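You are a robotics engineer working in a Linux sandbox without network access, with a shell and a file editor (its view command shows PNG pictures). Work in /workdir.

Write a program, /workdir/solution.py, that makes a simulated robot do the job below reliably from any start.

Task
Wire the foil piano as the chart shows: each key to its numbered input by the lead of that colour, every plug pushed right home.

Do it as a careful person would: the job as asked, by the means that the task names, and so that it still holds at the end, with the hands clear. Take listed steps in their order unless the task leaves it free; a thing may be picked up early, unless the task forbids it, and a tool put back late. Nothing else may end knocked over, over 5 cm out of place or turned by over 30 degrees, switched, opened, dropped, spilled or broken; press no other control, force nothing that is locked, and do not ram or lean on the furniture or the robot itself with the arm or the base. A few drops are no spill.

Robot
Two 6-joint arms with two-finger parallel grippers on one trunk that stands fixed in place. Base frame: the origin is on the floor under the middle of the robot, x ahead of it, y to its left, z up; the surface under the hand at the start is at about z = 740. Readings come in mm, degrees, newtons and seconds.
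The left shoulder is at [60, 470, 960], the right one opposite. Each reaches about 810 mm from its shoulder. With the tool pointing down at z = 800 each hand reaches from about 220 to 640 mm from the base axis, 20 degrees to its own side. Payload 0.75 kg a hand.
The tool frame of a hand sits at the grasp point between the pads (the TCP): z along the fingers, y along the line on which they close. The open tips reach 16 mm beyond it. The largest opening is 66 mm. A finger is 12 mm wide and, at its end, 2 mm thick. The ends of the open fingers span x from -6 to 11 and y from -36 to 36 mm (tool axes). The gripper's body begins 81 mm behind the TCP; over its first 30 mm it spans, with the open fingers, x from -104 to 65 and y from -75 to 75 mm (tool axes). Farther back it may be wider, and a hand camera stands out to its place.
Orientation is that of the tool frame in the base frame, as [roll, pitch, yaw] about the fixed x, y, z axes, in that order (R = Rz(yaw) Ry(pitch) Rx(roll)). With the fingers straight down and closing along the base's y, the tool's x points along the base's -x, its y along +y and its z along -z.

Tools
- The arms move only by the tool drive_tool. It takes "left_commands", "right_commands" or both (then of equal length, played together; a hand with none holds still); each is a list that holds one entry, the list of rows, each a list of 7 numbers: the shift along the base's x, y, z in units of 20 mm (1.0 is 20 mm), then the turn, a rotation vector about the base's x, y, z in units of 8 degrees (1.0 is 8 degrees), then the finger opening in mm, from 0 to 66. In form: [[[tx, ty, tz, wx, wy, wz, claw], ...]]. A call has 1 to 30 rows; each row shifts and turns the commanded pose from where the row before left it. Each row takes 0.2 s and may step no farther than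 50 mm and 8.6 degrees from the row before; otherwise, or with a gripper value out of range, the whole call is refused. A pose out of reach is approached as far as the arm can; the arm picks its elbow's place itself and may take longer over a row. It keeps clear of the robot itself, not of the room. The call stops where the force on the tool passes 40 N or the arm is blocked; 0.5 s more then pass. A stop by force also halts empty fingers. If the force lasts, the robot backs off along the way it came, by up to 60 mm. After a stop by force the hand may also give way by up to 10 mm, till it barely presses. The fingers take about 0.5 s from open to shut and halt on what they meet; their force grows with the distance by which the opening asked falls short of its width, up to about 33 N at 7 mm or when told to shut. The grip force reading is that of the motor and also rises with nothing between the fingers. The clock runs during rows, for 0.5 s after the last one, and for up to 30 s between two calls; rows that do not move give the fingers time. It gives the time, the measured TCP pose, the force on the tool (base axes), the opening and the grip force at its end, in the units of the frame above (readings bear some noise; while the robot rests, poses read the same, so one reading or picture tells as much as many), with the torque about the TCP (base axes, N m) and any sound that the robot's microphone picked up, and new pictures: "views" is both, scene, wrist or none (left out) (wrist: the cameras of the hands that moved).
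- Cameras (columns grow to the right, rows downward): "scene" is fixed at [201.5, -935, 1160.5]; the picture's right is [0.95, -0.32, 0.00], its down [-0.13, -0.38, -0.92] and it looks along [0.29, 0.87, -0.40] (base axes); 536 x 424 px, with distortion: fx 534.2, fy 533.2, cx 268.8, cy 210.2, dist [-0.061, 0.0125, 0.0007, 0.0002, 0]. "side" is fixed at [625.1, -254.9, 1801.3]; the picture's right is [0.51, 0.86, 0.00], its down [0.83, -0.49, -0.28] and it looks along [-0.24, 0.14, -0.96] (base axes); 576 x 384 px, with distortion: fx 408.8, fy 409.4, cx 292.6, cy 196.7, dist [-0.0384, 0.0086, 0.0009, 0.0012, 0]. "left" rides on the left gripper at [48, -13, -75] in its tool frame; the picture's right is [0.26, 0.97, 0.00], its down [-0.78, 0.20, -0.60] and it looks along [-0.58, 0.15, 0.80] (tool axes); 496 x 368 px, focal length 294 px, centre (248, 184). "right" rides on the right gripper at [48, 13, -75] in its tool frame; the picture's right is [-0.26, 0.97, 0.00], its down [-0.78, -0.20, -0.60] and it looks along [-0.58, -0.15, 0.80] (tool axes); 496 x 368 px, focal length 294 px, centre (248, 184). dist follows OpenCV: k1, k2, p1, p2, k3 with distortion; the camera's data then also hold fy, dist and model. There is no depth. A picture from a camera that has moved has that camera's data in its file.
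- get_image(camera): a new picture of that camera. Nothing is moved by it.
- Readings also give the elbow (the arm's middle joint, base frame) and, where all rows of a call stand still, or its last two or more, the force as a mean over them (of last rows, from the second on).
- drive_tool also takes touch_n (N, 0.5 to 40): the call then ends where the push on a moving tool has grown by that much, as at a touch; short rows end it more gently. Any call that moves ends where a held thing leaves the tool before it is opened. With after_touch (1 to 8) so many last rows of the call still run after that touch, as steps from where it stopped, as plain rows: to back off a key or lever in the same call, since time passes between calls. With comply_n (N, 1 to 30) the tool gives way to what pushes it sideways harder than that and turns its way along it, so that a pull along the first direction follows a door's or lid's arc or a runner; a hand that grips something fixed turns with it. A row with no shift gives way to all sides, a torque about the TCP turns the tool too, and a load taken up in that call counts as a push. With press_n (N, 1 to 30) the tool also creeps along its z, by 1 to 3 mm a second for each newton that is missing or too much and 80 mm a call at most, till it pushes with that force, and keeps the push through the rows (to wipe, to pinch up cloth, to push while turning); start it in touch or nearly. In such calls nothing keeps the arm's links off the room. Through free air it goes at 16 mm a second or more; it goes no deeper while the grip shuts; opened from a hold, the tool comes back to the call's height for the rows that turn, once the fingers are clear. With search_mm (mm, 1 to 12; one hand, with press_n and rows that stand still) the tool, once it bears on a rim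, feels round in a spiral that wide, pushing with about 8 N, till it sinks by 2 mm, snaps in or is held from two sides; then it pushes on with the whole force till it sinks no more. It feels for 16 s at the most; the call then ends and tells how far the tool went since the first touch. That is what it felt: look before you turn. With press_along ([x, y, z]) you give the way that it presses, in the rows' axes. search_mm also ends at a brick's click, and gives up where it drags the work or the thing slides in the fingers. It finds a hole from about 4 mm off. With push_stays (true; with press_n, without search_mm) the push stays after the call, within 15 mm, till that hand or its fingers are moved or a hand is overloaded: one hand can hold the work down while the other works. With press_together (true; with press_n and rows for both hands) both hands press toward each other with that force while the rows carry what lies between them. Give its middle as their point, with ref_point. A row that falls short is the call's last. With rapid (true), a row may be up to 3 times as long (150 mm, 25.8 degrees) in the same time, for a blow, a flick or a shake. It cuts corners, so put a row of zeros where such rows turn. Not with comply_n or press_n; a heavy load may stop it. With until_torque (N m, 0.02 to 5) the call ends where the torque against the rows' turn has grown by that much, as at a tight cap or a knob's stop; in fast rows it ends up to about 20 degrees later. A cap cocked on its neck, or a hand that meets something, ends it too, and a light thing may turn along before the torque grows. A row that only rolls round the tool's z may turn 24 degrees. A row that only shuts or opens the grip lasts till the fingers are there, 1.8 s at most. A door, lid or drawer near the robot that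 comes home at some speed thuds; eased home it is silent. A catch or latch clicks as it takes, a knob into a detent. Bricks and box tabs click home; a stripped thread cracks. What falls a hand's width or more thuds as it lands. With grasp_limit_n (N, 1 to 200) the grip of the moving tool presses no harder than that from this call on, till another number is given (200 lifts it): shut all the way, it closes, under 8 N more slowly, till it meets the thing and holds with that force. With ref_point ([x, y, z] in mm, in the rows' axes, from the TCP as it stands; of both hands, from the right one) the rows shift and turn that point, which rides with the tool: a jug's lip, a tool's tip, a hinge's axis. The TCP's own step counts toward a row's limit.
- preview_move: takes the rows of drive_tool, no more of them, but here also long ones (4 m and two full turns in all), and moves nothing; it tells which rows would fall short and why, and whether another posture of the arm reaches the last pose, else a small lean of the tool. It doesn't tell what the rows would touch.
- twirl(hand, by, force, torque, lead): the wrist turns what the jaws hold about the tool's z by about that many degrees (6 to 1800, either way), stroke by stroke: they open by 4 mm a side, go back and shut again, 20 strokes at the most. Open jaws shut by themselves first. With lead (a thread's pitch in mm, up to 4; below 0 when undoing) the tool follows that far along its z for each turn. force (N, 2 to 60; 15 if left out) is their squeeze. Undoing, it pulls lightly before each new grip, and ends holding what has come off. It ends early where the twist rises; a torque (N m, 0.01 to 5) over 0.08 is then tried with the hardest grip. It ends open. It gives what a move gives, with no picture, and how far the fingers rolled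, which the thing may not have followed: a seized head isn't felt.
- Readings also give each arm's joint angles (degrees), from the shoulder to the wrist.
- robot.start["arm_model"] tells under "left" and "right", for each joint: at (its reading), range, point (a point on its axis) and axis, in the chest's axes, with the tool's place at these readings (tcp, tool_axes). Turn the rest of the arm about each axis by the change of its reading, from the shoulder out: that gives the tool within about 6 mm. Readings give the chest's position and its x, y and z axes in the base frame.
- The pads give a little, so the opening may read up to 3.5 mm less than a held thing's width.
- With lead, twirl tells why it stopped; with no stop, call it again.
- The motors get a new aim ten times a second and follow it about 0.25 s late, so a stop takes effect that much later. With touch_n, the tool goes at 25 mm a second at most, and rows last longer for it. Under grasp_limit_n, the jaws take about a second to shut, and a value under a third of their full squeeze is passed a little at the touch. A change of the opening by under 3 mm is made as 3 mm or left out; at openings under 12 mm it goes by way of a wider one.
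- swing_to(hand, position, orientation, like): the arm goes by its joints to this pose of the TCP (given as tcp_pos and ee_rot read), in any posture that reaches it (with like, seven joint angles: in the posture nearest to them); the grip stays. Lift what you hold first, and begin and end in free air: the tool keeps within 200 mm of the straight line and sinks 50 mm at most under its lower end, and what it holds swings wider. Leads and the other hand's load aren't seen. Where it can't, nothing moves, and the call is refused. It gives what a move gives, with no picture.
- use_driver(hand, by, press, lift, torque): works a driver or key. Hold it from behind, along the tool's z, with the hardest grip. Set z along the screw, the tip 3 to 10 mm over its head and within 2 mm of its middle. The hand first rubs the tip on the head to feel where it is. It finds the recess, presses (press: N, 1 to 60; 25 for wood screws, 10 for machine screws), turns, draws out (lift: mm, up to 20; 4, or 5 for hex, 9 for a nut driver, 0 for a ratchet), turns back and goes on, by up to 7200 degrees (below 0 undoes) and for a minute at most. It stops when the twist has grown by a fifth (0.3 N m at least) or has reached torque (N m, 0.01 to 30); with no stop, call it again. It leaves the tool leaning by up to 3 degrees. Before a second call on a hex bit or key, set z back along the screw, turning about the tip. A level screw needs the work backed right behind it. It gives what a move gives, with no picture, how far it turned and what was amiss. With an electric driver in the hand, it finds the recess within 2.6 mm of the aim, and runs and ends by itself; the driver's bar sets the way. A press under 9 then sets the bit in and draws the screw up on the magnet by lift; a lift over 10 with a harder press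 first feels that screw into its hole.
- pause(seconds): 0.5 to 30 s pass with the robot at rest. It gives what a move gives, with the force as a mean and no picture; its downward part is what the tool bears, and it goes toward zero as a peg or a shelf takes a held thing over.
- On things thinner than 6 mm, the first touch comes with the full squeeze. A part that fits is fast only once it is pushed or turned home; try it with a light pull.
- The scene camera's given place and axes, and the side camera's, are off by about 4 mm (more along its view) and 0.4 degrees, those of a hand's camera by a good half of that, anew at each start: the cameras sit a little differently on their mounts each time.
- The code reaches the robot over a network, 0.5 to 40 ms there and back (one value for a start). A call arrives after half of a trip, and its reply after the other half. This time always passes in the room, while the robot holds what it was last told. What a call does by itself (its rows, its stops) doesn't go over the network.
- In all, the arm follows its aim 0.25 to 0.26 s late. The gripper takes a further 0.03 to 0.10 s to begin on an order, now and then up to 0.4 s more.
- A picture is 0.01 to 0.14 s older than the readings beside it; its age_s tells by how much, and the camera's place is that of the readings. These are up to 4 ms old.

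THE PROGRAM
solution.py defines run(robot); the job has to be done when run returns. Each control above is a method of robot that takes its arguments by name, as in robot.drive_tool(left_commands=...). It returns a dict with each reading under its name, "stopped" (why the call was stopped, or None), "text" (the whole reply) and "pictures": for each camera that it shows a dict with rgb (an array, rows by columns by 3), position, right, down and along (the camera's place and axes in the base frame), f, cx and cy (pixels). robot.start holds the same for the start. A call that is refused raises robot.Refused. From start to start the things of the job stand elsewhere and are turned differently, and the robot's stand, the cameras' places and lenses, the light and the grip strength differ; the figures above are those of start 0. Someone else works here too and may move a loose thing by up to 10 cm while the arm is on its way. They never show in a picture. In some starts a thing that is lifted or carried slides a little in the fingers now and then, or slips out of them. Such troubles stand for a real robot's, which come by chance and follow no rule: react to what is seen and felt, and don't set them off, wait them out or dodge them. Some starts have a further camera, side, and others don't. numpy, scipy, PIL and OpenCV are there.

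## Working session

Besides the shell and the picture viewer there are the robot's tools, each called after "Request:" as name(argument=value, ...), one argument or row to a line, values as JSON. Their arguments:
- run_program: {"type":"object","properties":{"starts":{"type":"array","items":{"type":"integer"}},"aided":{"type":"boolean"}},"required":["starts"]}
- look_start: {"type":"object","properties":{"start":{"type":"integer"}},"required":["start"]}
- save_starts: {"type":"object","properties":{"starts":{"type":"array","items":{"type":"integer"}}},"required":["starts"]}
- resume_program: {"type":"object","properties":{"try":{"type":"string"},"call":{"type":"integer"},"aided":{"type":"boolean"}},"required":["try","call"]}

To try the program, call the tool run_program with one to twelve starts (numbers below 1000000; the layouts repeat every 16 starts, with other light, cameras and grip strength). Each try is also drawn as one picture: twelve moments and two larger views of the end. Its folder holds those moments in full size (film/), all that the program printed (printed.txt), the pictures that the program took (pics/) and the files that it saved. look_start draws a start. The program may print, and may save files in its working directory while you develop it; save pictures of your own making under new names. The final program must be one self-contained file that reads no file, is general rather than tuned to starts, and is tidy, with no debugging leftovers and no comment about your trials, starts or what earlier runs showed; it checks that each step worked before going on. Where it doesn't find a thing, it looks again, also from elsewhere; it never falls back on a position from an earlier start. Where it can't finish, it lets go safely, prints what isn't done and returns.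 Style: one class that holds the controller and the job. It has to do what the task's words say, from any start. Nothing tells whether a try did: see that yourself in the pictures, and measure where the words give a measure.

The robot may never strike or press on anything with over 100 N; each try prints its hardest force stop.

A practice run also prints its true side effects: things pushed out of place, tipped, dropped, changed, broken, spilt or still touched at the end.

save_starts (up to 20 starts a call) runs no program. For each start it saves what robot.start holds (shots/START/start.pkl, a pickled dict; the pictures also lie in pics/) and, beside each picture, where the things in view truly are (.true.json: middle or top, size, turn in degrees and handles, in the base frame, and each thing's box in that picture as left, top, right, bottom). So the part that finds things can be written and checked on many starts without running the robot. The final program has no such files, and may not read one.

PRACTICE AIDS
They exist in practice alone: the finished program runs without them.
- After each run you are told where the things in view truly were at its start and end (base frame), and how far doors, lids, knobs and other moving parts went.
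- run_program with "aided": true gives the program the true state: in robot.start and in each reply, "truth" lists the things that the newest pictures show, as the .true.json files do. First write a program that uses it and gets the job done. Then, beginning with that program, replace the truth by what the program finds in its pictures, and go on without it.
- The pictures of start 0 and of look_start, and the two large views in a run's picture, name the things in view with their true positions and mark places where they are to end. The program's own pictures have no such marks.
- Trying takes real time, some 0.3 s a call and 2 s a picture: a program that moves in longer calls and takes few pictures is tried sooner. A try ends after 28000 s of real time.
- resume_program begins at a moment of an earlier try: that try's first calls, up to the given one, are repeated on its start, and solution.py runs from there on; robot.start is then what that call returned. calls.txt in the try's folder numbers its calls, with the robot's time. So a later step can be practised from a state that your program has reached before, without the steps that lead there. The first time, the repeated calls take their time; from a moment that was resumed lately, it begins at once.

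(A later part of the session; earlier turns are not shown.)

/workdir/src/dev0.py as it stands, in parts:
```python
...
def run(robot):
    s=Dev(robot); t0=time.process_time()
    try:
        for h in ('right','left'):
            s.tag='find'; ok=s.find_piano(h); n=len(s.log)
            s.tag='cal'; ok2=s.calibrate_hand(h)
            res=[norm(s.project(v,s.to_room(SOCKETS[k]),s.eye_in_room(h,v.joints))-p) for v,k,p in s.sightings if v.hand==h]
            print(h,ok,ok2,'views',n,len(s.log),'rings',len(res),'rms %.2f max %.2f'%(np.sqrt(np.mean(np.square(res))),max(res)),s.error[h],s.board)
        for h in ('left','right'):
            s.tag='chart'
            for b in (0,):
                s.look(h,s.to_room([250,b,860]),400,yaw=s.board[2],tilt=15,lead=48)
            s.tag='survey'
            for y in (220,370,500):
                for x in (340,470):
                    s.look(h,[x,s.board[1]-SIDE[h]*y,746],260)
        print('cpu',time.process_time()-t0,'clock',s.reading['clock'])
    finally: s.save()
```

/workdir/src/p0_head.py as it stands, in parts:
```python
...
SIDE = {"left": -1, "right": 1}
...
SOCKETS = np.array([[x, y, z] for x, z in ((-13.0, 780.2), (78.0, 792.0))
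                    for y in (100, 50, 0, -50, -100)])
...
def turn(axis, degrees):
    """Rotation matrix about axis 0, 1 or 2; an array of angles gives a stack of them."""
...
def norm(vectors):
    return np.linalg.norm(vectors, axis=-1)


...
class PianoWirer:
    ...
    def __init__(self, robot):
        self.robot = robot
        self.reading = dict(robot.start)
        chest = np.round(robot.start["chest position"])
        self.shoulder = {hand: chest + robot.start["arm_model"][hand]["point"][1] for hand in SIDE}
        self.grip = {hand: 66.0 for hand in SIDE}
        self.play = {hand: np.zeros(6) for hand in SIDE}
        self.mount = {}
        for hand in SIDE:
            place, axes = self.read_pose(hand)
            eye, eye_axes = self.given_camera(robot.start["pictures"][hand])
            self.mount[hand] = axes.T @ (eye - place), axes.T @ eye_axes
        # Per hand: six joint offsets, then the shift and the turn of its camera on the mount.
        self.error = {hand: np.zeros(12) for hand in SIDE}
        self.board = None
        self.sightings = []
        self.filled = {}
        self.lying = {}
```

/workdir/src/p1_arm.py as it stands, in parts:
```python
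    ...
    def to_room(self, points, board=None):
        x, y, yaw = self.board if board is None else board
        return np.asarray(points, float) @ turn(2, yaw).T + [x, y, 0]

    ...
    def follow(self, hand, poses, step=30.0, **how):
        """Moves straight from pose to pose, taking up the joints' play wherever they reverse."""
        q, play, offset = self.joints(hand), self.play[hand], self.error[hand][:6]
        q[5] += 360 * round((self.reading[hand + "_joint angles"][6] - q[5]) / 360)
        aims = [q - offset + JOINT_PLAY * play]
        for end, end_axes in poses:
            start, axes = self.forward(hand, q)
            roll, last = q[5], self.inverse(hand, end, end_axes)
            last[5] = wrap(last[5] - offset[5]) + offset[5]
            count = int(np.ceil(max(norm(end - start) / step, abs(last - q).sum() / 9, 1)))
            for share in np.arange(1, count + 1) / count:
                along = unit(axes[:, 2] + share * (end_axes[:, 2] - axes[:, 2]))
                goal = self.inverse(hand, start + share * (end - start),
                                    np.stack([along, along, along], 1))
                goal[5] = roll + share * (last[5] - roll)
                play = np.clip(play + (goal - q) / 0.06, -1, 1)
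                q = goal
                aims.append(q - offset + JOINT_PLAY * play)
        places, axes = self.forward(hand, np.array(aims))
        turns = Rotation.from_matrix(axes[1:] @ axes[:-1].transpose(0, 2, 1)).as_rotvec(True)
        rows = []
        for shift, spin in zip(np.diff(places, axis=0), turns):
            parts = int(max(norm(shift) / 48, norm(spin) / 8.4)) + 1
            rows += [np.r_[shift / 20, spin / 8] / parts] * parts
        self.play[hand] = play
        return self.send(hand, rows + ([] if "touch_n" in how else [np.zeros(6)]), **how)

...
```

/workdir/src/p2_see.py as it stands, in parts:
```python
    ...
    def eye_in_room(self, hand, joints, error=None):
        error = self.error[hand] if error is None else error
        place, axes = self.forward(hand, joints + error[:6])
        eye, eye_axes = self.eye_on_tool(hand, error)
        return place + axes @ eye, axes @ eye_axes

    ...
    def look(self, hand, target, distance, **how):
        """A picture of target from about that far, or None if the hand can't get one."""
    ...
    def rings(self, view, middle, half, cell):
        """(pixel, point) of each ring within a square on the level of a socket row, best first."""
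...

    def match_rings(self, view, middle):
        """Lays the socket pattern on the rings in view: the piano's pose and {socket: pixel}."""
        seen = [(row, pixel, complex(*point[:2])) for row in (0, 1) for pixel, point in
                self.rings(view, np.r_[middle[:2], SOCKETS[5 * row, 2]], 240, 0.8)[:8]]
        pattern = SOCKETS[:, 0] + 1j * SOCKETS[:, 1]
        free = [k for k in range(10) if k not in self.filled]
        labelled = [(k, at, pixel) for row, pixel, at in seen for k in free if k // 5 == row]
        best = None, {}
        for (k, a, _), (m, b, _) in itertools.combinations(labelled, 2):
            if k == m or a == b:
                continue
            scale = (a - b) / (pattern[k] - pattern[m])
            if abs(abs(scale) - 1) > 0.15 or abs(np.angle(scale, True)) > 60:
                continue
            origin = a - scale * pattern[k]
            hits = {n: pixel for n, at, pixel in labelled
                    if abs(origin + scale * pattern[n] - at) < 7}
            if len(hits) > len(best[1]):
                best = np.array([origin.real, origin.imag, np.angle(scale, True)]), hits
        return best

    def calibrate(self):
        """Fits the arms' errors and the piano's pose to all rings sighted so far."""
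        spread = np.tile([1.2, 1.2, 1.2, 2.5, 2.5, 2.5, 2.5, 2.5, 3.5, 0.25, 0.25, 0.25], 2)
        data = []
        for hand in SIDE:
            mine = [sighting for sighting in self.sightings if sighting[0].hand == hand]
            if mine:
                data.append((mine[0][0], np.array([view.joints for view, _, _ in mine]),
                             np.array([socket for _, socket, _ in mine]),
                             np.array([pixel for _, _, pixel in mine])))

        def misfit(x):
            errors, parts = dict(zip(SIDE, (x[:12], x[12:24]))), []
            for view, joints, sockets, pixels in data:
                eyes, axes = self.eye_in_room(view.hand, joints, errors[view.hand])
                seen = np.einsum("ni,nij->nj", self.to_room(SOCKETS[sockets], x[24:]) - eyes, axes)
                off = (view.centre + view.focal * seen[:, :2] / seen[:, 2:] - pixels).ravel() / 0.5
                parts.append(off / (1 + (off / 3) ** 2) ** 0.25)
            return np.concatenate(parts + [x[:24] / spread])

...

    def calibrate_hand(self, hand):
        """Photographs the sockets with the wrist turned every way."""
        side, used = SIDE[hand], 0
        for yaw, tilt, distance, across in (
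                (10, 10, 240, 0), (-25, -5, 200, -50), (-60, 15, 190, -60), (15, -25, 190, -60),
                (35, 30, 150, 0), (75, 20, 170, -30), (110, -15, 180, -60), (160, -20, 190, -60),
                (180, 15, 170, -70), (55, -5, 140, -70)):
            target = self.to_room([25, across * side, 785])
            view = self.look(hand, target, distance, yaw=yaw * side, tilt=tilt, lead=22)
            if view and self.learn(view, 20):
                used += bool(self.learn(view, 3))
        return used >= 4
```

View /workdir/v/a.png

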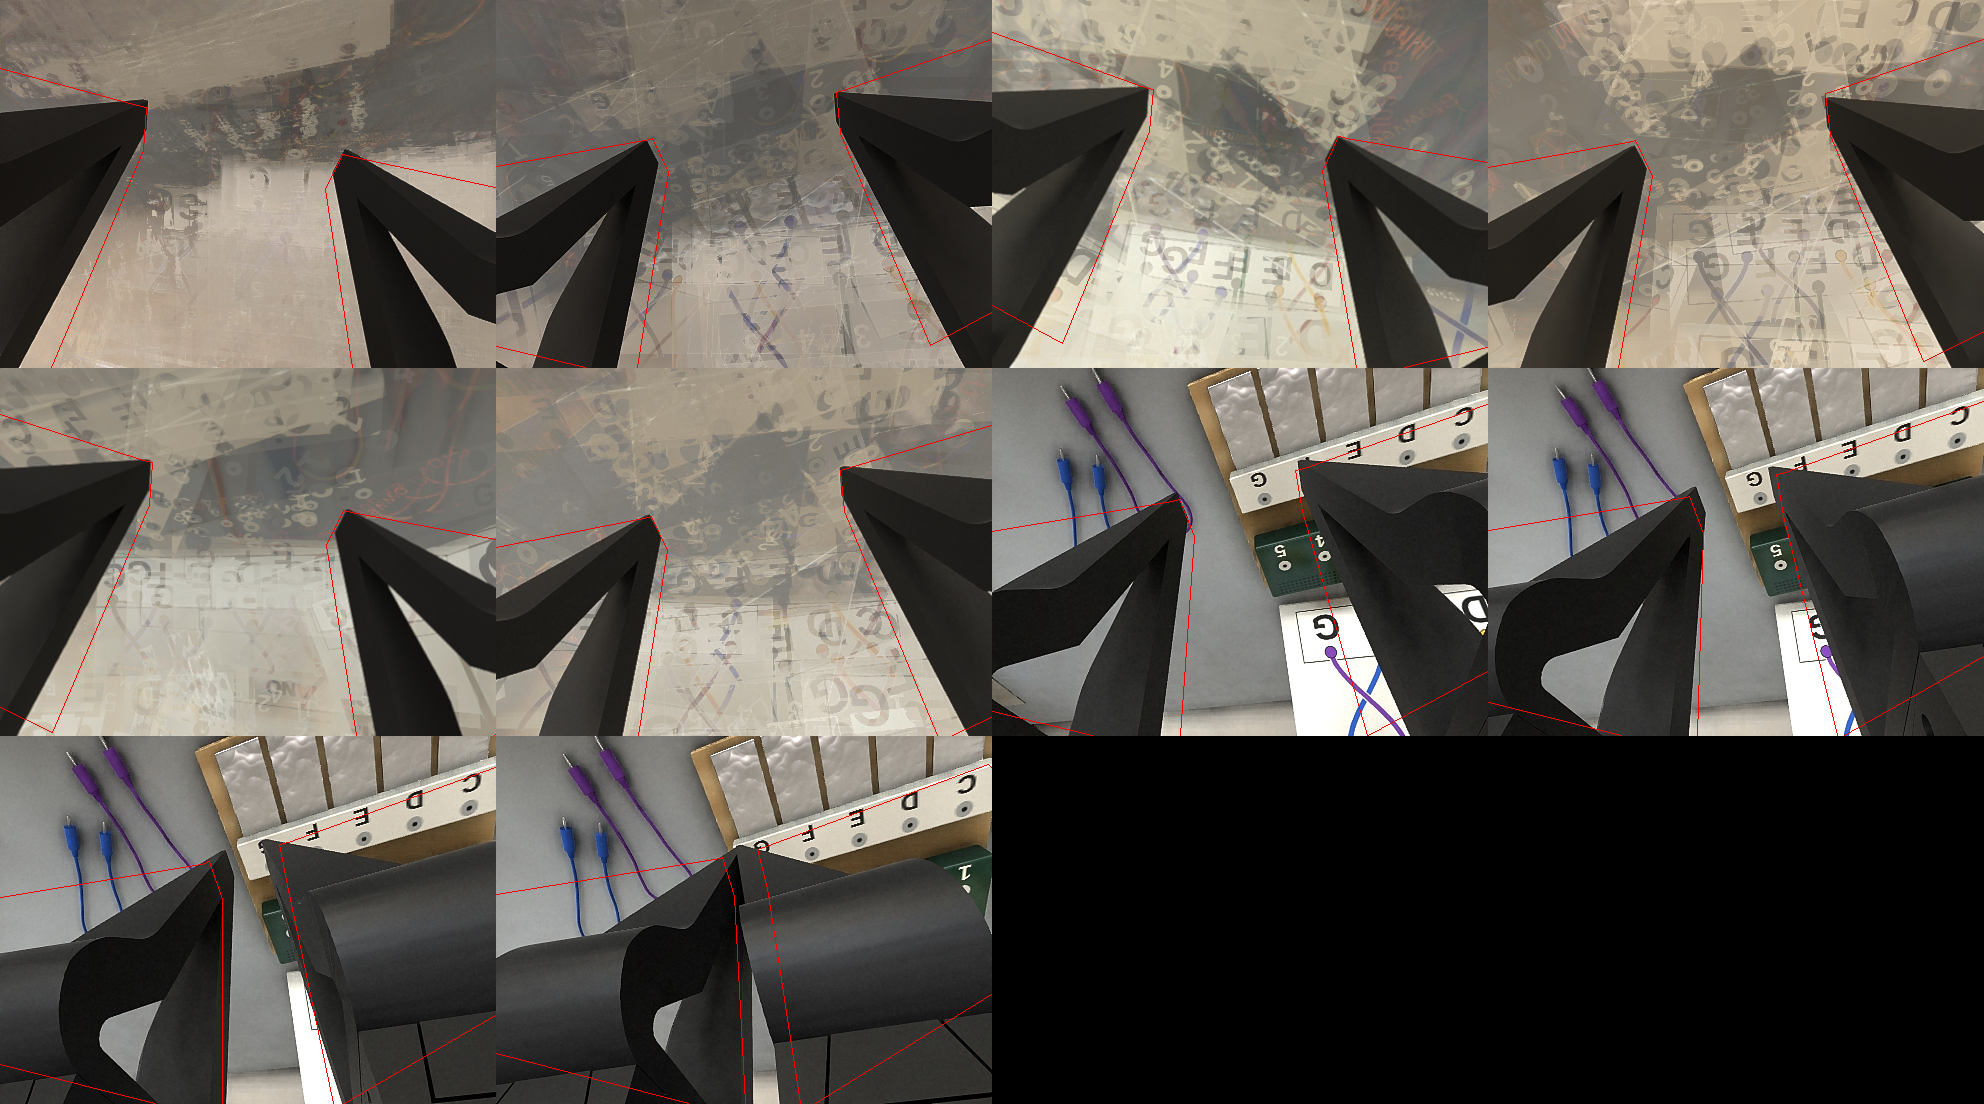

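```bash
cd /workdir && python3 - <<'E'
import re
s=open('src/p2_see.py').read()
a=s.index('    def match_rings'); b=s.index('    def calibrate_hand')
new='''    def match_rings(self, view, middle):
        """The ways to lay the socket pattern on most rings in view, as (pose, {socket: pixel})."""
        seen = [(row, pixel, complex(*point[:2])) for row in (0, 1) for pixel, point in
                self.rings(view, np.r_[middle[:2], SOCKETS[5 * row, 2]], 240, 0.8)[:8]]
        pattern = SOCKETS[:, 0] + 1j * SOCKETS[:, 1]
        labelled = [(k, at, pixel) for row, pixel, at in seen for k in range(5 * row, 5 * row + 5)
                    if k not in self.filled]
        ways = {}
        for (k, a, _), (m, b, _) in itertools.combinations(labelled, 2):
            if k == m or a == b:
                continue
            scale = (a - b) / (pattern[k] - pattern[m])
            if abs(abs(scale) - 1) > 0.15 or abs(np.angle(scale, True)) > 60:
                continue
            origin = a - scale * pattern[k]
            hits = {n: pixel for n, at, pixel in labelled
                    if abs(origin + scale * pattern[n] - at) < 7}
            ways[frozenset((n, *pixel) for n, pixel in hits.items())] = (
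                np.array([origin.real, origin.imag, np.angle(scale, True)]), hits)
        most = max(map(len, ways), default=0)
        return [way for key, way in ways.items() if len(key) == most]

    def calibrate(self):
        """Fits the arms' errors and the piano's poses to all rings sighted so far."""
        spread = np.tile([0.8, 0.6, 0.6, 2.5, 2.0, 2.5, 2.0, 2.0, 3.5, 0.2, 0.2, 0.2], 2)
        boards = np.array(self.former_boards + [self.board])
        data = [[np.array(column) for column in zip(*(
            (view.joints, stand, SOCKETS[socket], (pixel - view.centre) / view.focal)
            for view, stand, socket, pixel in self.sightings if view.hand == hand))]
            for hand in SIDE]

        def misfit(x):
            poses = x[24:].reshape(-1, 3)
            parts = [x[:24] / spread, ((poses - boards) / [100, 100, 5]).ravel()]
            for hand, error, columns in zip(SIDE, (x[:12], x[12:24]), data):
                if columns:
                    joints, stands, sockets, rays = columns
                    eyes, axes = self.eye_in_room(hand, joints, error)
                    points = np.einsum("nij,nj->ni", turn(2, poses[stands, 2]), sockets)
                    points[:, :2] += poses[stands, :2]
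                    seen = np.einsum("ni,nij->nj", points - eyes, axes)
                    off = (seen[:, :2] / seen[:, 2:] - rays).ravel() / 0.002
                    parts.append(off / (1 + off ** 2) ** 0.25)
            return np.concatenate(parts)

        x = least_squares(misfit, np.r_[self.error["left"], self.error["right"], boards.ravel()],
                          x_scale="jac", max_nfev=30).x
        self.error, self.board = dict(zip(SIDE, (x[:12], x[12:24]))), x[-3:]
        self.former_boards = list(x[24:-3].reshape(-1, 3))

    def note(self, view, found):
        """Takes the {socket: pixel} of one picture into the calibration."""
        stand = len(self.former_boards)
        self.sightings = [sighting for sighting in self.sightings if sighting[0] is not view]
        self.sightings += [(view, stand, socket, pixel) for socket, pixel in found.items()]
        self.calibrate()
        view.eye = self.eye_in_room(view.hand, view.joints)

    def sight(self, view, reach):
        """The free sockets seen within reach of their places, and their common shift from them."""
        found = {}
        for socket, point in enumerate(self.to_room(SOCKETS)):
            if socket not in self.filled and norm(point - view.eye[0]) < 400:
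                for pixel, at in self.rings(view, point, reach, 0.4 if reach < 12 else 0.8)[:1]:
                    found[socket] = pixel, at - point
        if not found:
            return {}, np.zeros(3)
        shift = np.median([off for _, off in found.values()], axis=0)
        return {socket: pixel for socket, (pixel, off) in found.items()
                if norm(off - shift) < 1.5 + reach / 3}, shift

    def find_piano(self, hand):
        """Looks round until the rings in one picture fit the sockets in only one way."""
        if self.board is None:
            spots = [np.array([x, y, 780.0]) for y in (-70, 70, -210, 210) for x in (440, 350, 530)]
        else:
            spots = [self.to_room([x, y, 780]) for y in (0, -90, 90) for x in (0, -90, 80)]
        for spot in spots:
            for distance in (300, 270, 330):
                view = self.look(hand, spot, distance, yaw=0, tilt=0, lead=15)
                ways = self.match_rings(view, spot) if view else []
                if not ways or len(ways[0][1]) < min(3, 10 - len(self.filled)):
                    break
                board, hits = ways[0]
                if len(ways) == 1 and len(hits) >= min(6, 10 - len(self.filled)):
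                    self.former_boards += [] if self.board is None else [self.board]
                    self.board = board
                    self.note(view, hits)
                    return True
                middle = np.mean([board for board, _ in ways], axis=0)
                spot = self.to_room([-13, 0, 780], middle)
        return False

'''
s=s[:a]+new+'''    def calibrate_hand(self, hand):
        """Photographs the sockets with the wrist turned every way."""
        side, used = SIDE[hand], 0
        for yaw, tilt, distance, across in (
                (30, 5, 150, -60), (10, 10, 240, 0), (-25, -5, 200, -50), (-60, 15, 190, -60),
                (15, -25, 190, -60), (35, 30, 150, 0), (75, 20, 170, -30), (110, -15, 180, -60),
                (160, -20, 190, -60), (180, 15, 170, -70), (90, 5, 150, -100)):
            target = self.to_room([25, across * side, 785])
            view = self.look(hand, target, distance, yaw=yaw * side, tilt=tilt, lead=22)
            for reach, needed in ((24, 3), (3, 2)):
                found = self.sight(view, reach)[0] if view else {}
                if len(found) < needed:
                    break
                self.note(view, found)
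            else:
                used += 1
        return used >= 4

'''
open('src/p2_see.py','w').write(s)
s=open('src/p0_head.py').read()
s=s.replace("        self.sightings = []\n","        self.former_boards = []\n        self.sightings = []\n")
open('src/p0_head.py','w').write(s)
s=open('src/p1_arm.py').read()
s=s.replace('rows + ([] if "touch_n" in how else [np.zeros(6)])','rows + [np.zeros(6)] * (0 if "touch_n" in how else 3)')
open('src/p1_arm.py','w').write(s)
s=open('src/dev0.py').read()
s=s.replace("ok=s.find_piano(h);","ok=h=='left' or s.find_piano(h);").replace("for v,k,p in s.sightings","for v,_,k,p in s.sightings")
s=s.replace("""            for y in (220,370,500):
                for x in (340,470):
                    s.look(h,[x,s.board[1]-SIDE[h]*y,746],260)""","""            for y in (240,400):
                for x in (340,450):
                    s.look(h,[x,s.board[1]-SIDE[h]*y,746],280,lead=17,tilt=-12)""")
open('src/dev0.py','w').write(s)
E
cat src/p0_head.py src/p1_arm.py src/p2_see.py src/dev0.py > solution.py; python3 -c "import solution"
```

```text
(no output)
```

Request:
run_program(
  starts=[112,113,114,115,116,117,118,119,120,121,122,123],
  aided=true,
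)

```text
start 112: the program ran to its end; ended at 148 s after 72 calls; force stops 0; side effects: none; picture: runs/012_start112/film.png
truly, at the start (base frame, mm): red patch lead middle [581.0, 135.0, 743.0]; red plug middle [478.0, 174.0, 746.0], turned 80.0 degrees; red plug middle [471.0, 134.0, 746.0], turned 80.0 degrees; yellow patch lead middle [452.0, 32.0, 743.0]; yellow plug middle [359.0, 90.0, 746.0], turned 69.0 degrees; yellow plug middle [344.0, 52.0, 746.0], turned 69.0 degrees; green patch lead middle [443.0, 263.0, 743.0]; green plug middle [338.0, 231.0, 746.0], turned 117.0 degrees; green plug middle [356.0, 196.0, 746.0], turned 117.0 degrees; blue patch lead middle [544.0, -499.0, 743.0]; blue plug middle [452.0, -439.0, 746.0], turned 67.0 degrees; blue plug middle [436.0, -475.0, 746.0], turned 67.0 degrees; purple patch lead middle [485.0, -388.0, 743.0]; purple plug middle [375.0, -386.0, 746.0], turned 99.0 degrees; purple plug middle [382.0, -425.0, 746.0], turned 99.0 degrees; foil piano middle [509.0, -148.0, 767.0], turned -84.0 degrees
truly, at the end (base frame, mm): red patch lead middle [581.0, 135.0, 743.0]; red plug middle [478.0, 174.0, 746.0], turned 80.0 degrees; red plug middle [471.0, 134.0, 746.0], turned 80.0 degrees; yellow patch lead middle [452.0, 32.0, 743.0]; yellow plug middle [359.0, 90.0, 746.0], turned 69.0 degrees; yellow plug middle [344.0, 52.0, 746.0], turned 69.0 degrees; green patch lead middle [443.0, 263.0, 743.0]; green plug middle [338.0, 231.0, 746.0], turned 117.0 degrees; green plug middle [356.0, 196.0, 746.0], turned 117.0 degrees; blue patch lead middle [544.0, -499.0, 743.0]; blue plug middle [452.0, -439.0, 746.0], turned 67.0 degrees; blue plug middle [436.0, -475.0, 746.0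], turned 67.0 degrees; purple patch lead middle [485.0, -388.0, 743.0]; purple plug middle [375.0, -386.0, 746.0], turned 99.0 degrees; purple plug middle [382.0, -425.0, 746.0], turned 99.0 degrees; small servo middle [366.0, -765.0, 756.0], turned -90.0 degrees
right True True views 2 13 rings 87 rms 0.27 max 0.80 [-0.   0.1 -0.  -1.  -0.  -1.6  3.7 -1.2  0.3  0.1  0.1  0. ] [ 511.8 -152.9    5.6]
left True True views 13 20 rings 51 rms 0.30 max 0.82 [-1.4 -0.3  0.2  3.7  0.7 -0.8 -0.2  1.6  0.6 -0.3 -0.  -0. ] [ 509.6 -149.9    6. ]
cpu 5.102655758 clock 147.7

start 113: the program ran to its end; ended at 152 s after 75 calls; force stops 0; side effects: none; picture: runs/012_start113/film.png
truly, at the start (base frame, mm): red patch lead middle [569.0, 294.0, 744.0]; red plug middle [462.0, 306.0, 749.0], turned 95.0 degrees; red plug middle [461.0, 262.0, 746.0], turned 100.0 degrees; yellow patch lead middle [407.0, 287.0, 743.0]; yellow plug middle [301.0, 256.0, 746.0], turned 117.0 degrees; yellow plug middle [319.0, 220.0, 746.0], turned 117.0 degrees; green patch lead middle [555.0, 400.0, 743.0]; green plug middle [454.0, 415.0, 746.0], turned 89.0 degrees; green plug middle [440.0, 379.0, 746.0], turned 98.0 degrees; blue patch lead middle [555.0, -301.0, 743.0]; blue plug middle [449.0, -270.0, 746.0], turned 84.0 degrees; blue plug middle [445.0, -310.0, 746.0], turned 84.0 degrees; purple patch lead middle [527.0, -229.0, 743.0]; purple plug middle [426.0, -185.0, 746.0], turned 77.0 degrees; purple plug middle [417.0, -224.0, 746.0], turned 77.0 degrees; foil piano middle [403.0, -1.0, 766.0], turned -94.0 degrees
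truly, at the end (base frame, mm): red patch lead middle [569.0, 294.0, 744.0]; red plug middle [462.0, 306.0, 749.0], turned 95.0 degrees; red plug middle [461.0, 262.0, 746.0], turned 100.0 degrees; yellow patch lead middle [407.0, 287.0, 743.0]; yellow plug middle [301.0, 256.0, 746.0], turned 117.0 degrees; yellow plug middle [319.0, 220.0, 746.0], turned 117.0 degrees; green patch lead middle [555.0, 400.0, 743.0]; green plug middle [454.0, 415.0, 746.0], turned 89.0 degrees; green plug middle [440.0, 379.0, 746.0], turned 98.0 degrees; blue patch lead middle [555.0, -301.0, 743.0]; blue plug middle [449.0, -270.0, 746.0], turned 84.0 degrees; blue plug middle [445.0, -310.0, 746.0], turned 84.0 degrees; purple patch lead middle [527.0, -229.0, 743.0]; purple plug middle [426.0, -185.0, 746.0], turned 77.0 degrees; purple plug middle [417.0, -224.0, 746.0], turned 77.0 degrees; small servo middle [316.0, -615.0, 756.0], turned -90.0 degrees
right True True views 1 11 rings 78 rms 0.28 max 0.76 [-0.  -0.1  0.2 -1.  -0.4  1.4  0.9  1.2 -0.3 -0.1  0.1  0. ] [407.6  -3.2  -4.4]
left True True views 11 21 rings 72 rms 0.23 max 0.43 [-0.1  0.3 -0.6  1.6 -1.5 -1.1 -1.2  0.7 -3.9 -0.  -0.1  0. ] [410.5  -5.4  -4.7]
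cpu 5.061108142 clock 152.1

start 114: the program ran to its end; ended at 144 s after 67 calls; force stops 0; side effects: none; picture: runs/012_start114/film.png
truly, at the start (base frame, mm): red patch lead middle [457.0, 213.0, 743.0]; red plug middle [350.0, 194.0, 746.0], turned 113.0 degrees; red plug middle [362.0, 155.0, 746.0], turned 112.0 degrees; yellow patch lead middle [514.0, 9.0, 743.0]; yellow plug middle [406.0, 32.0, 746.0], turned 89.0 degrees; yellow plug middle [405.0, -8.0, 746.0], turned 89.0 degrees; green patch lead middle [534.0, 279.0, 744.0]; green plug middle [423.0, 287.0, 746.0], turned 97.0 degrees; green plug middle [430.0, 240.0, 747.0], turned 101.0 degrees; blue patch lead middle [444.0, -517.0, 744.0]; blue plug middle [346.0, -466.0, 746.0], turned 74.0 degrees; blue plug middle [334.0, -505.0, 746.0], turned 72.0 degrees; purple patch lead middle [388.0, -447.0, 743.0]; purple plug middle [301.0, -372.0, 746.0], turned 59.0 degrees; purple plug middle [289.0, -412.0, 746.0], turned 56.0 degrees; foil piano middle [438.0, -179.0, 766.0], turned -87.0 degrees
truly, at the end (base frame, mm): red patch lead middle [457.0, 213.0, 743.0]; red plug middle [350.0, 194.0, 746.0], turned 113.0 degrees; red plug middle [362.0, 155.0, 746.0], turned 112.0 degrees; yellow patch lead middle [514.0, 9.0, 743.0]; yellow plug middle [406.0, 32.0, 746.0], turned 89.0 degrees; yellow plug middle [405.0, -8.0, 746.0], turned 89.0 degrees; green patch lead middle [534.0, 279.0, 744.0]; green plug middle [423.0, 287.0, 746.0], turned 97.0 degrees; green plug middle [430.0, 240.0, 747.0], turned 101.0 degrees; blue patch lead middle [444.0, -517.0, 744.0]; blue plug middle [346.0, -466.0, 746.0], turned 74.0 degrees; blue plug middle [334.0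, -505.0, 746.0], turned 72.0 degrees; purple patch lead middle [388.0, -447.0, 743.0]; purple plug middle [301.0, -372.0, 746.0], turned 59.0 degrees; purple plug middle [289.0, -412.0, 746.0], turned 56.0 degrees; small servo middle [316.0, -765.0, 756.0], turned -90.0 degrees
right True True views 1 11 rings 81 rms 0.28 max 0.77 [-0.  -0.1  0.2  1.   0.1  0.8 -3.6  0.1  1.6  0.  -0.1 -0. ] [ 436.3 -176.2    2.9]
left True True views 11 18 rings 56 rms 0.14 max 0.34 [ 0.3  0.2 -0.1 -0.1 -0.9  1.3  0.7  0.8 -1.8 -0.1 -0.1 -0. ] [ 439.5 -180.3    2.2]
cpu 4.195729741999999 clock 143.6

start 115: the program ran to its end; ended at 149 s after 78 calls; force stops 0; side effects: none; picture: runs/012_start115/film.png
truly, at the start (base frame, mm): red patch lead middle [434.0, 254.0, 743.0]; red plug middle [326.0, 276.0, 746.0], turned 89.0 degrees; red plug middle [325.0, 236.0, 746.0], turned 89.0 degrees; yellow patch lead middle [431.0, 129.0, 743.0]; yellow plug middle [341.0, 191.0, 746.0], turned 65.0 degrees; yellow plug middle [324.0, 155.0, 746.0], turned 64.0 degrees; green patch lead middle [525.0, 373.0, 743.0]; green plug middle [415.0, 360.0, 746.0], turned 107.0 degrees; green plug middle [427.0, 322.0, 746.0], turned 107.0 degrees; blue patch lead middle [430.0, -311.0, 743.0]; blue plug middle [323.0, -332.0, 746.0], turned 115.0 degrees; blue plug middle [336.0, -370.0, 746.0], turned 111.0 degrees; purple patch lead middle [450.0, -233.0, 743.0]; purple plug middle [331.0, -243.0, 746.0], turned 104.0 degrees; purple plug middle [360.0, -272.0, 746.0], turned 99.0 degrees; foil piano middle [423.0, -64.0, 767.0], turned -85.0 degrees
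truly, at the end (base frame, mm): red patch lead middle [434.0, 254.0, 743.0]; red plug middle [326.0, 276.0, 746.0], turned 89.0 degrees; red plug middle [325.0, 236.0, 746.0], turned 89.0 degrees; yellow patch lead middle [431.0, 129.0, 743.0]; yellow plug middle [341.0, 191.0, 746.0], turned 65.0 degrees; yellow plug middle [324.0, 155.0, 746.0], turned 64.0 degrees; green patch lead middle [525.0, 373.0, 743.0]; green plug middle [415.0, 360.0, 746.0], turned 107.0 degrees; green plug middle [427.0, 322.0, 746.0], turned 107.0 degrees; blue patch lead middle [430.0, -311.0, 743.0]; blue plug middle [323.0, -332.0, 746.0], turned 115.0 degrees; blue plug middle [336.0, -370.0, 746.0], turned 111.0 degrees; purple patch lead middle [450.0, -233.0, 743.0]; purple plug middle [331.0, -243.0, 746.0], turned 104.0 degrees; purple plug middle [360.0, -272.0, 746.0], turned 99.0 degrees; small servo middle [316.0, -665.0, 756.0], turned -90.0 degrees
right True True views 2 13 rings 86 rms 0.26 max 0.55 [-0.   0.2 -0.  -2.  -0.6 -2.1 -0.8 -0.   3.  -0.  -0.1 -0. ] [431.1 -70.3   3.9]
left True True views 13 23 rings 75 rms 0.36 max 1.25 [-0.   0.3 -0.6  0.6  0.1  3.9 -3.8 -1.7  1.5 -0.1 -0.  -0. ] [425.4 -64.8   4.6]
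cpu 5.447698457 clock 149.2

start 116: the program ran to its end; ended at 145 s after 70 calls; force stops 0; side effects: none; picture: runs/012_start116/film.png
truly, at the start (base frame, mm): red patch lead middle [448.0, 160.0, 743.0]; red plug middle [339.0, 179.0, 746.0], turned 91.0 degrees; red plug middle [340.0, 139.0, 746.0], turned 91.0 degrees; yellow patch lead middle [489.0, 37.0, 743.0]; yellow plug middle [388.0, 78.0, 746.0], turned 78.0 degrees; yellow plug middle [379.0, 39.0, 746.0], turned 78.0 degrees; green patch lead middle [432.0, 317.0, 743.0]; green plug middle [334.0, 267.0, 746.0], turned 128.0 degrees; green plug middle [358.0, 235.0, 746.0], turned 128.0 degrees; blue patch lead middle [503.0, -483.0, 743.0]; blue plug middle [402.0, -437.0, 746.0], turned 76.0 degrees; blue plug middle [393.0, -476.0, 746.0], turned 76.0 degrees; purple patch lead middle [437.0, -370.0, 743.0]; purple plug middle [332.0, -338.0, 746.0], turned 84.0 degrees; purple plug middle [327.0, -378.0, 746.0], turned 84.0 degrees; foil piano middle [487.0, -138.0, 767.0], turned -88.0 degrees
truly, at the end (base frame, mm): red patch lead middle [448.0, 160.0, 743.0]; red plug middle [339.0, 179.0, 746.0], turned 91.0 degrees; red plug middle [340.0, 139.0, 746.0], turned 91.0 degrees; yellow patch lead middle [489.0, 37.0, 743.0]; yellow plug middle [388.0, 78.0, 746.0], turned 78.0 degrees; yellow plug middle [379.0, 39.0, 746.0], turned 78.0 degrees; green patch lead middle [432.0, 317.0, 743.0]; green plug middle [334.0, 267.0, 746.0], turned 128.0 degrees; green plug middle [358.0, 235.0, 746.0], turned 128.0 degrees; blue patch lead middle [503.0, -483.0, 743.0]; blue plug middle [402.0, -437.0, 746.0], turned 76.0 degrees; blue plug middle [393.0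, -476.0, 746.0], turned 76.0 degrees; purple patch lead middle [437.0, -370.0, 743.0]; purple plug middle [332.0, -338.0, 746.0], turned 84.0 degrees; purple plug middle [327.0, -378.0, 746.0], turned 84.0 degrees; small servo middle [316.0, -765.0, 756.0], turned -90.0 degrees
right True True views 1 12 rings 92 rms 0.36 max 0.84 [-0.  -0.1  0.2  2.6  2.   0.6 -0.2  0.5  2.1 -0.2 -0.2 -0. ] [ 475.4 -130.3    3.3]
left True True views 12 19 rings 56 rms 0.42 max 1.16 [-0.1 -0.3  0.6  0.5  1.9 -1.7  0.6  1.2  0.1  0.  -0.1 -0. ] [ 480.7 -137.2    2.4]
cpu 4.506861334 clock 145.3

start 117: the program ran to its end; ended at 149 s after 76 calls; force stops 0; side effects: none; picture: runs/012_start117/film.png
truly, at the start (base frame, mm): red patch lead middle [521.0, 269.0, 743.0]; red plug middle [432.0, 334.0, 746.0], turned 65.0 degrees; red plug middle [415.0, 297.0, 746.0], turned 65.0 degrees; yellow patch lead middle [386.0, 169.0, 743.0]; yellow plug middle [294.0, 230.0, 746.0], turned 67.0 degrees; yellow plug middle [279.0, 193.0, 746.0], turned 66.0 degrees; green patch lead middle [428.0, 412.0, 743.0]; green plug middle [322.0, 385.0, 746.0], turned 115.0 degrees; green plug middle [339.0, 348.0, 746.0], turned 115.0 degrees; blue patch lead middle [522.0, -383.0, 743.0]; blue plug middle [443.0, -306.0, 746.0], turned 56.0 degrees; blue plug middle [421.0, -339.0, 746.0], turned 56.0 degrees; purple patch lead middle [430.0, -267.0, 743.0]; purple plug middle [323.0, -245.0, 746.0], turned 85.0 degrees; purple plug middle [320.0, -285.0, 746.0], turned 85.0 degrees; wiring chart middle [712.0, 80.0, 873.0], turned -92.0 degrees
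truly, at the end (base frame, mm): red patch lead middle [521.0, 269.0, 743.0]; red plug middle [432.0, 334.0, 746.0], turned 65.0 degrees; red plug middle [415.0, 297.0, 746.0], turned 65.0 degrees; yellow patch lead middle [386.0, 169.0, 743.0]; yellow plug middle [294.0, 230.0, 746.0], turned 67.0 degrees; yellow plug middle [279.0, 193.0, 746.0], turned 66.0 degrees; green patch lead middle [428.0, 412.0, 743.0]; green plug middle [322.0, 385.0, 746.0], turned 115.0 degrees; green plug middle [339.0, 348.0, 746.0], turned 115.0 degrees; blue patch lead middle [522.0, -383.0, 743.0]; blue plug middle [443.0, -306.0, 746.0], turned 56.0 degrees; blue plug middle [421.0, -339.0, 746.0], turned 56.0 degrees; purple patch lead middle [430.0, -267.0, 743.0]; purple plug middle [323.0, -245.0, 746.0], turned 85.0 degrees; purple plug middle [320.0, -285.0, 746.0], turned 85.0 degrees; small servo middle [316.0, -615.0, 756.0], turned -90.0 degrees
right True True views 2 12 rings 81 rms 0.31 max 0.93 [-0.   0.  -0.4  3.5 -1.2 -0.8  0.2  0.7 -1.3 -0.2 -0.  -0. ] [435.   19.5   5. ]
left True True views 12 22 rings 69 rms 0.30 max 0.70 [ 1.1 -0.   0.3 -4.2 -1.5  1.8  1.3 -1.2 -2.3 -0.2 -0.1 -0. ] [443.1  13.4   4. ]
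cpu 5.495434936 clock 149.1

start 118: the program ran to its end; ended at 155 s after 79 calls; force stops 0; side effects: none; picture: runs/012_start118/film.png
truly, at the start (base frame, mm): red patch lead middle [555.0, 400.0, 743.0]; red plug middle [450.0, 366.0, 746.0], turned 118.0 degrees; red plug middle [469.0, 331.0, 746.0], turned 118.0 degrees; yellow patch lead middle [398.0, 278.0, 743.0]; yellow plug middle [290.0, 260.0, 746.0], turned 110.0 degrees; yellow plug middle [303.0, 223.0, 746.0], turned 110.0 degrees; green patch lead middle [416.0, 393.0, 743.0]; green plug middle [321.0, 448.0, 746.0], turned 70.0 degrees; green plug middle [308.0, 411.0, 746.0], turned 70.0 degrees; blue patch lead middle [531.0, -312.0, 743.0]; blue plug middle [427.0, -274.0, 746.0], turned 80.0 degrees; blue plug middle [421.0, -313.0, 746.0], turned 80.0 degrees; purple patch lead middle [487.0, -194.0, 743.0]; purple plug middle [378.0, -179.0, 746.0], turned 93.0 degrees; purple plug middle [380.0, -219.0, 746.0], turned 93.0 degrees; foil piano middle [405.0, 43.0, 766.0], turned -92.0 degrees
truly, at the end (base frame, mm): red patch lead middle [555.0, 400.0, 743.0]; red plug middle [450.0, 366.0, 746.0], turned 118.0 degrees; red plug middle [469.0, 331.0, 746.0], turned 118.0 degrees; yellow patch lead middle [398.0, 278.0, 743.0]; yellow plug middle [290.0, 260.0, 746.0], turned 110.0 degrees; yellow plug middle [303.0, 223.0, 746.0], turned 110.0 degrees; green patch lead middle [416.0, 393.0, 743.0]; green plug middle [321.0, 448.0, 746.0], turned 70.0 degrees; green plug middle [308.0, 411.0, 746.0], turned 70.0 degrees; blue patch lead middle [531.0, -312.0, 743.0]; blue plug middle [427.0, -274.0, 746.0], turned 80.0 degrees; blue plug middle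 [421.0, -313.0, 746.0], turned 80.0 degrees; purple patch lead middle [487.0, -194.0, 743.0]; purple plug middle [378.0, -179.0, 746.0], turned 93.0 degrees; purple plug middle [380.0, -219.0, 746.0], turned 93.0 degrees; small servo middle [316.0, -565.0, 756.0], turned -90.0 degrees
right True True views 2 13 rings 82 rms 0.37 max 1.05 [-0.  -0.1 -0.2  3.3 -2.5 -5.1 -0.9 -1.   2.  -0.2 -0.1 -0. ] [405.8  52.2  -0.5]
left True True views 13 23 rings 70 rms 0.30 max 0.73 [ 0.4  0.1  0.1 -3.1  0.1 -2.3 -0.8 -1.1 -1.9 -0.1  0.2  0. ] [410.1  49.6  -1. ]
cpu 5.143317057 clock 154.7

start 119: the program ran to its end; ended at 150 s after 75 calls; force stops 0; side effects: none; picture: runs/012_start119/film.png
truly, at the start (base frame, mm): red patch lead middle [520.0, 241.0, 743.0]; red plug middle [412.0, 266.0, 746.0], turned 88.0 degrees; red plug middle [411.0, 226.0, 746.0], turned 88.0 degrees; yellow patch lead middle [441.0, 161.0, 743.0]; yellow plug middle [331.0, 162.0, 746.0], turned 100.0 degrees; yellow plug middle [338.0, 123.0, 746.0], turned 100.0 degrees; green patch lead middle [467.0, 396.0, 743.0]; green plug middle [359.0, 381.0, 746.0], turned 108.0 degrees; green plug middle [371.0, 343.0, 746.0], turned 108.0 degrees; blue patch lead middle [515.0, -485.0, 743.0]; blue plug middle [440.0, -405.0, 746.0], turned 54.0 degrees; blue plug middle [416.0, -437.0, 746.0], turned 54.0 degrees; purple patch lead middle [449.0, -281.0, 743.0]; purple plug middle [339.0, -278.0, 746.0], turned 99.0 degrees; purple plug middle [346.0, -318.0, 746.0], turned 99.0 degrees; foil piano middle [421.0, -53.0, 766.0], turned -86.0 degrees
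truly, at the end (base frame, mm): red patch lead middle [520.0, 241.0, 743.0]; red plug middle [412.0, 266.0, 746.0], turned 88.0 degrees; red plug middle [411.0, 226.0, 746.0], turned 88.0 degrees; yellow patch lead middle [441.0, 161.0, 743.0]; yellow plug middle [331.0, 162.0, 746.0], turned 100.0 degrees; yellow plug middle [338.0, 123.0, 746.0], turned 100.0 degrees; green patch lead middle [467.0, 396.0, 743.0]; green plug middle [359.0, 381.0, 746.0], turned 108.0 degrees; green plug middle [371.0, 343.0, 746.0], turned 108.0 degrees; blue patch lead middle [515.0, -485.0, 743.0]; blue plug middle [440.0, -405.0, 746.0], turned 54.0 degrees; blue plug middle [416.0, -437.0, 746.0], turned 54.0 degrees; purple patch lead middle [449.0, -281.0, 743.0]; purple plug middle [339.0, -278.0, 746.0], turned 99.0 degrees; purple plug middle [346.0, -318.0, 746.0], turned 99.0 degrees; small servo middle [316.0, -665.0, 756.0], turned -90.0 degrees
right True True views 2 12 rings 78 rms 0.30 max 0.62 [-0.   0.3 -0.5  0.4  1.6 -4.8  2.2  1.7 -2.8 -0.2 -0.1 -0. ] [417.8 -52.2   3.8]
left True True views 12 22 rings 71 rms 0.29 max 0.82 [ 1.4 -0.1  0.2 -2.5 -1.4  2.   0.5 -0.1 -1.  -0.2  0.  -0. ] [421.4 -54.7   3.1]
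cpu 5.185420412999999 clock 150.3

start 120: the program ran to its end; ended at 145 s after 69 calls; force stops 0; side effects: none; picture: runs/012_start120/film.png
truly, at the start (base frame, mm): red patch lead middle [476.0, 169.0, 743.0]; red plug middle [373.0, 208.0, 746.0], turned 79.0 degrees; red plug middle [366.0, 169.0, 746.0], turned 79.0 degrees; yellow patch lead middle [408.0, 97.0, 743.0]; yellow plug middle [300.0, 117.0, 746.0], turned 90.0 degrees; yellow plug middle [300.0, 77.0, 746.0], turned 90.0 degrees; green patch lead middle [449.0, 329.0, 743.0]; green plug middle [347.0, 290.0, 746.0], turned 122.0 degrees; green plug middle [368.0, 256.0, 746.0], turned 122.0 degrees; blue patch lead middle [533.0, -334.0, 743.0]; blue plug middle [437.0, -387.0, 746.0], turned 129.0 degrees; blue plug middle [462.0, -418.0, 746.0], turned 129.0 degrees; purple patch lead middle [435.0, -304.0, 743.0]; purple plug middle [325.0, -305.0, 746.0], turned 101.0 degrees; purple plug middle [333.0, -345.0, 746.0], turned 101.0 degrees; foil piano middle [444.0, -116.0, 766.0], turned -83.0 degrees
truly, at the end (base frame, mm): red patch lead middle [476.0, 169.0, 743.0]; red plug middle [373.0, 208.0, 746.0], turned 79.0 degrees; red plug middle [366.0, 169.0, 746.0], turned 79.0 degrees; yellow patch lead middle [408.0, 97.0, 743.0]; yellow plug middle [300.0, 117.0, 746.0], turned 90.0 degrees; yellow plug middle [300.0, 77.0, 746.0], turned 90.0 degrees; green patch lead middle [449.0, 329.0, 743.0]; green plug middle [347.0, 290.0, 746.0], turned 122.0 degrees; green plug middle [368.0, 256.0, 746.0], turned 122.0 degrees; blue patch lead middle [533.0, -334.0, 743.0]; blue plug middle [437.0, -387.0, 746.0], turned 129.0 degrees; blue plug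 middle [462.0, -418.0, 746.0], turned 129.0 degrees; purple patch lead middle [435.0, -304.0, 743.0]; purple plug middle [325.0, -305.0, 746.0], turned 101.0 degrees; purple plug middle [333.0, -345.0, 746.0], turned 101.0 degrees; small servo middle [316.0, -715.0, 756.0], turned -90.0 degrees
right True True views 1 12 rings 87 rms 0.33 max 0.95 [-0.   0.2  0.2 -3.5  0.6 -1.9  0.8 -2.   3.1  0.2 -0.   0. ] [ 450.2 -126.6    5.9]
left True True views 12 20 rings 55 rms 0.77 max 2.81 [-0.2 -0.2  0.3  0.8  1.2  1.5 -1.2  1.2  1.  -0.1 -0.  -0. ] [ 441.7 -117.     7.2]
cpu 5.000798511 clock 144.7

start 121: the program ran to its end; ended at 142 s after 74 calls; force stops 0; side effects: none; picture: runs/012_start121/film.png
truly, at the start (base frame, mm): red patch lead middle [594.0, 245.0, 743.0]; red plug middle [512.0, 318.0, 746.0], turned 59.0 degrees; red plug middle [491.0, 284.0, 746.0], turned 59.0 degrees; yellow patch lead middle [484.0, 228.0, 743.0]; yellow plug middle [373.0, 245.0, 746.0], turned 101.0 degrees; yellow plug middle [381.0, 205.0, 746.0], turned 101.0 degrees; green patch lead middle [518.0, 440.0, 743.0]; green plug middle [412.0, 411.0, 746.0], turned 116.0 degrees; green plug middle [430.0, 375.0, 746.0], turned 116.0 degrees; blue patch lead middle [525.0, -240.0, 743.0]; blue plug middle [424.0, -283.0, 746.0], turned 123.0 degrees; blue plug middle [445.0, -316.0, 746.0], turned 123.0 degrees; purple patch lead middle [436.0, -237.0, 743.0]; purple plug middle [330.0, -207.0, 746.0], turned 84.0 degrees; purple plug middle [326.0, -247.0, 746.0], turned 84.0 degrees; foil piano middle [452.0, 4.0, 766.0], turned -85.0 degrees
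truly, at the end (base frame, mm): red patch lead middle [594.0, 245.0, 743.0]; red plug middle [512.0, 318.0, 746.0], turned 59.0 degrees; red plug middle [491.0, 284.0, 746.0], turned 59.0 degrees; yellow patch lead middle [484.0, 228.0, 743.0]; yellow plug middle [373.0, 245.0, 746.0], turned 101.0 degrees; yellow plug middle [381.0, 205.0, 746.0], turned 101.0 degrees; green patch lead middle [518.0, 440.0, 743.0]; green plug middle [412.0, 411.0, 746.0], turned 116.0 degrees; green plug middle [430.0, 375.0, 746.0], turned 116.0 degrees; blue patch lead middle [525.0, -240.0, 743.0]; blue plug middle [424.0, -283.0, 746.0], turned 123.0 degrees; blue plug middle [445.0, -316.0, 746.0], turned 123.0 degrees; purple patch lead middle [436.0, -237.0, 743.0]; purple plug middle [330.0, -207.0, 746.0], turned 84.0 degrees; purple plug middle [326.0, -247.0, 746.0], turned 84.0 degrees; small servo middle [366.0, -615.0, 756.0], turned -90.0 degrees
right True True views 2 12 rings 84 rms 0.38 max 0.90 [-0.   0.2  0.3 -3.8  1.5 -2.1  2.8  1.4 -1.5  0.2  0.3 -0. ] [457.4  -5.5   3.4]
left True True views 12 21 rings 51 rms 2.84 max 6.57 [-2.   0.6 -0.8  0.2 -2.2 -3.2 -2.8  3.3 -3.6  0.1 -0.  -0. ] [478.1 -26.1   1.3]
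cpu 6.427926163 clock 142.2

start 122: the program ran to its end; ended at 145 s after 71 calls; force stops 0; side effects: none; picture: runs/012_start122/film.png
truly, at the start (base frame, mm): red patch lead middle [512.0, 229.0, 743.0]; red plug middle [403.0, 213.0, 746.0], turned 108.0 degrees; red plug middle [415.0, 175.0, 746.0], turned 108.0 degrees; yellow patch lead middle [380.0, 87.0, 743.0]; yellow plug middle [278.0, 128.0, 746.0], turned 79.0 degrees; yellow plug middle [270.0, 89.0, 746.0], turned 79.0 degrees; green patch lead middle [416.0, 376.0, 743.0]; green plug middle [309.0, 351.0, 746.0], turned 114.0 degrees; green plug middle [325.0, 314.0, 746.0], turned 114.0 degrees; blue patch lead middle [558.0, -418.0, 743.0]; blue plug middle [451.0, -444.0, 746.0], turned 114.0 degrees; blue plug middle [467.0, -480.0, 746.0], turned 114.0 degrees; purple patch lead middle [470.0, -350.0, 743.0]; purple plug middle [367.0, -313.0, 746.0], turned 80.0 degrees; purple plug middle [360.0, -352.0, 746.0], turned 80.0 degrees; foil piano middle [457.0, -115.0, 766.0], turned -80.0 degrees
truly, at the end (base frame, mm): red patch lead middle [512.0, 229.0, 743.0]; red plug middle [403.0, 213.0, 746.0], turned 108.0 degrees; red plug middle [415.0, 175.0, 746.0], turned 108.0 degrees; yellow patch lead middle [380.0, 87.0, 743.0]; yellow plug middle [278.0, 128.0, 746.0], turned 79.0 degrees; yellow plug middle [270.0, 89.0, 746.0], turned 79.0 degrees; green patch lead middle [416.0, 376.0, 743.0]; green plug middle [309.0, 351.0, 746.0], turned 114.0 degrees; green plug middle [325.0, 314.0, 746.0], turned 114.0 degrees; blue patch lead middle [558.0, -418.0, 743.0]; blue plug middle [451.0, -444.0, 746.0], turned 114.0 degrees; blue plug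 middle [467.0, -480.0, 746.0], turned 114.0 degrees; purple patch lead middle [470.0, -350.0, 743.0]; purple plug middle [367.0, -313.0, 746.0], turned 80.0 degrees; purple plug middle [360.0, -352.0, 746.0], turned 80.0 degrees; small servo middle [316.0, -715.0, 756.0], turned -90.0 degrees
right True True views 1 12 rings 87 rms 0.35 max 0.77 [-0.   0.1  0.1 -1.2 -1.9  1.4 -3.2 -0.   3.8  0.  -0.2  0. ] [ 464.9 -117.4    9.8]
left True True views 12 20 rings 57 rms 0.30 max 1.28 [-1.1 -0.1  0.2  2.   0.7 -2.8 -0.5 -1.2  0.7  0.  -0.3  0. ] [ 460.2 -112.1   10.5]
cpu 4.858617285999999 clock 144.8

start 123: the program ran to its end; ended at 158 s after 78 calls; force stops 0; side effects: none; picture: runs/012_start123/film.png
truly, at the start (base frame, mm): red patch lead middle [497.0, 197.0, 743.0]; red plug middle [413.0, 267.0, 746.0], turned 61.0 degrees; red plug middle [393.0, 232.0, 746.0], turned 60.0 degrees; yellow patch lead middle [446.0, 124.0, 743.0]; yellow plug middle [343.0, 163.0, 746.0], turned 79.0 degrees; yellow plug middle [336.0, 124.0, 746.0], turned 79.0 degrees; green patch lead middle [392.0, 259.0, 743.0]; green plug middle [313.0, 335.0, 746.0], turned 57.0 degrees; green plug middle [291.0, 301.0, 746.0], turned 57.0 degrees; blue patch lead middle [385.0, -415.0, 743.0]; blue plug middle [277.0, -392.0, 746.0], turned 88.0 degrees; blue plug middle [276.0, -432.0, 746.0], turned 88.0 degrees; purple patch lead middle [397.0, -231.0, 743.0]; purple plug middle [292.0, -262.0, 746.0], turned 117.0 degrees; purple plug middle [310.0, -297.0, 746.0], turned 117.0 degrees; foil piano middle [396.0, -80.0, 767.0], turned -93.0 degrees
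truly, at the end (base frame, mm): red patch lead middle [497.0, 197.0, 743.0]; red plug middle [413.0, 267.0, 746.0], turned 61.0 degrees; red plug middle [393.0, 232.0, 746.0], turned 60.0 degrees; yellow patch lead middle [446.0, 124.0, 743.0]; yellow plug middle [343.0, 163.0, 746.0], turned 79.0 degrees; yellow plug middle [336.0, 124.0, 746.0], turned 79.0 degrees; green patch lead middle [392.0, 259.0, 743.0]; green plug middle [313.0, 335.0, 746.0], turned 57.0 degrees; green plug middle [291.0, 301.0, 746.0], turned 57.0 degrees; blue patch lead middle [385.0, -415.0, 743.0]; blue plug middle [277.0, -392.0, 746.0], turned 88.0 degrees; blue plug middle [276.0, -432.0, 746.0], turned 88.0 degrees; purple patch lead middle [397.0, -231.0, 743.0]; purple plug middle [292.0, -262.0, 746.0], turned 117.0 degrees; purple plug middle [310.0, -297.0, 746.0], turned 117.0 degrees; rover wheel middle [391.0, -720.0, 747.0], turned -90.0 degrees
right True True views 2 12 rings 80 rms 0.37 max 0.76 [-0.  -0.2  0.   3.5 -1.6 -1.2  0.1 -0.2  0.5 -0.1 -0.2 -0. ] [397.6 -71.9  -1.6]
left True True views 12 22 rings 74 rms 0.39 max 0.91 [-1.4 -0.1  0.3  2.8 -1.4  0.3  2.5 -1.  -2.4 -0.1 -0.1  0. ] [405.3 -79.   -2.6]
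cpu 5.69359611 clock 157.7
```

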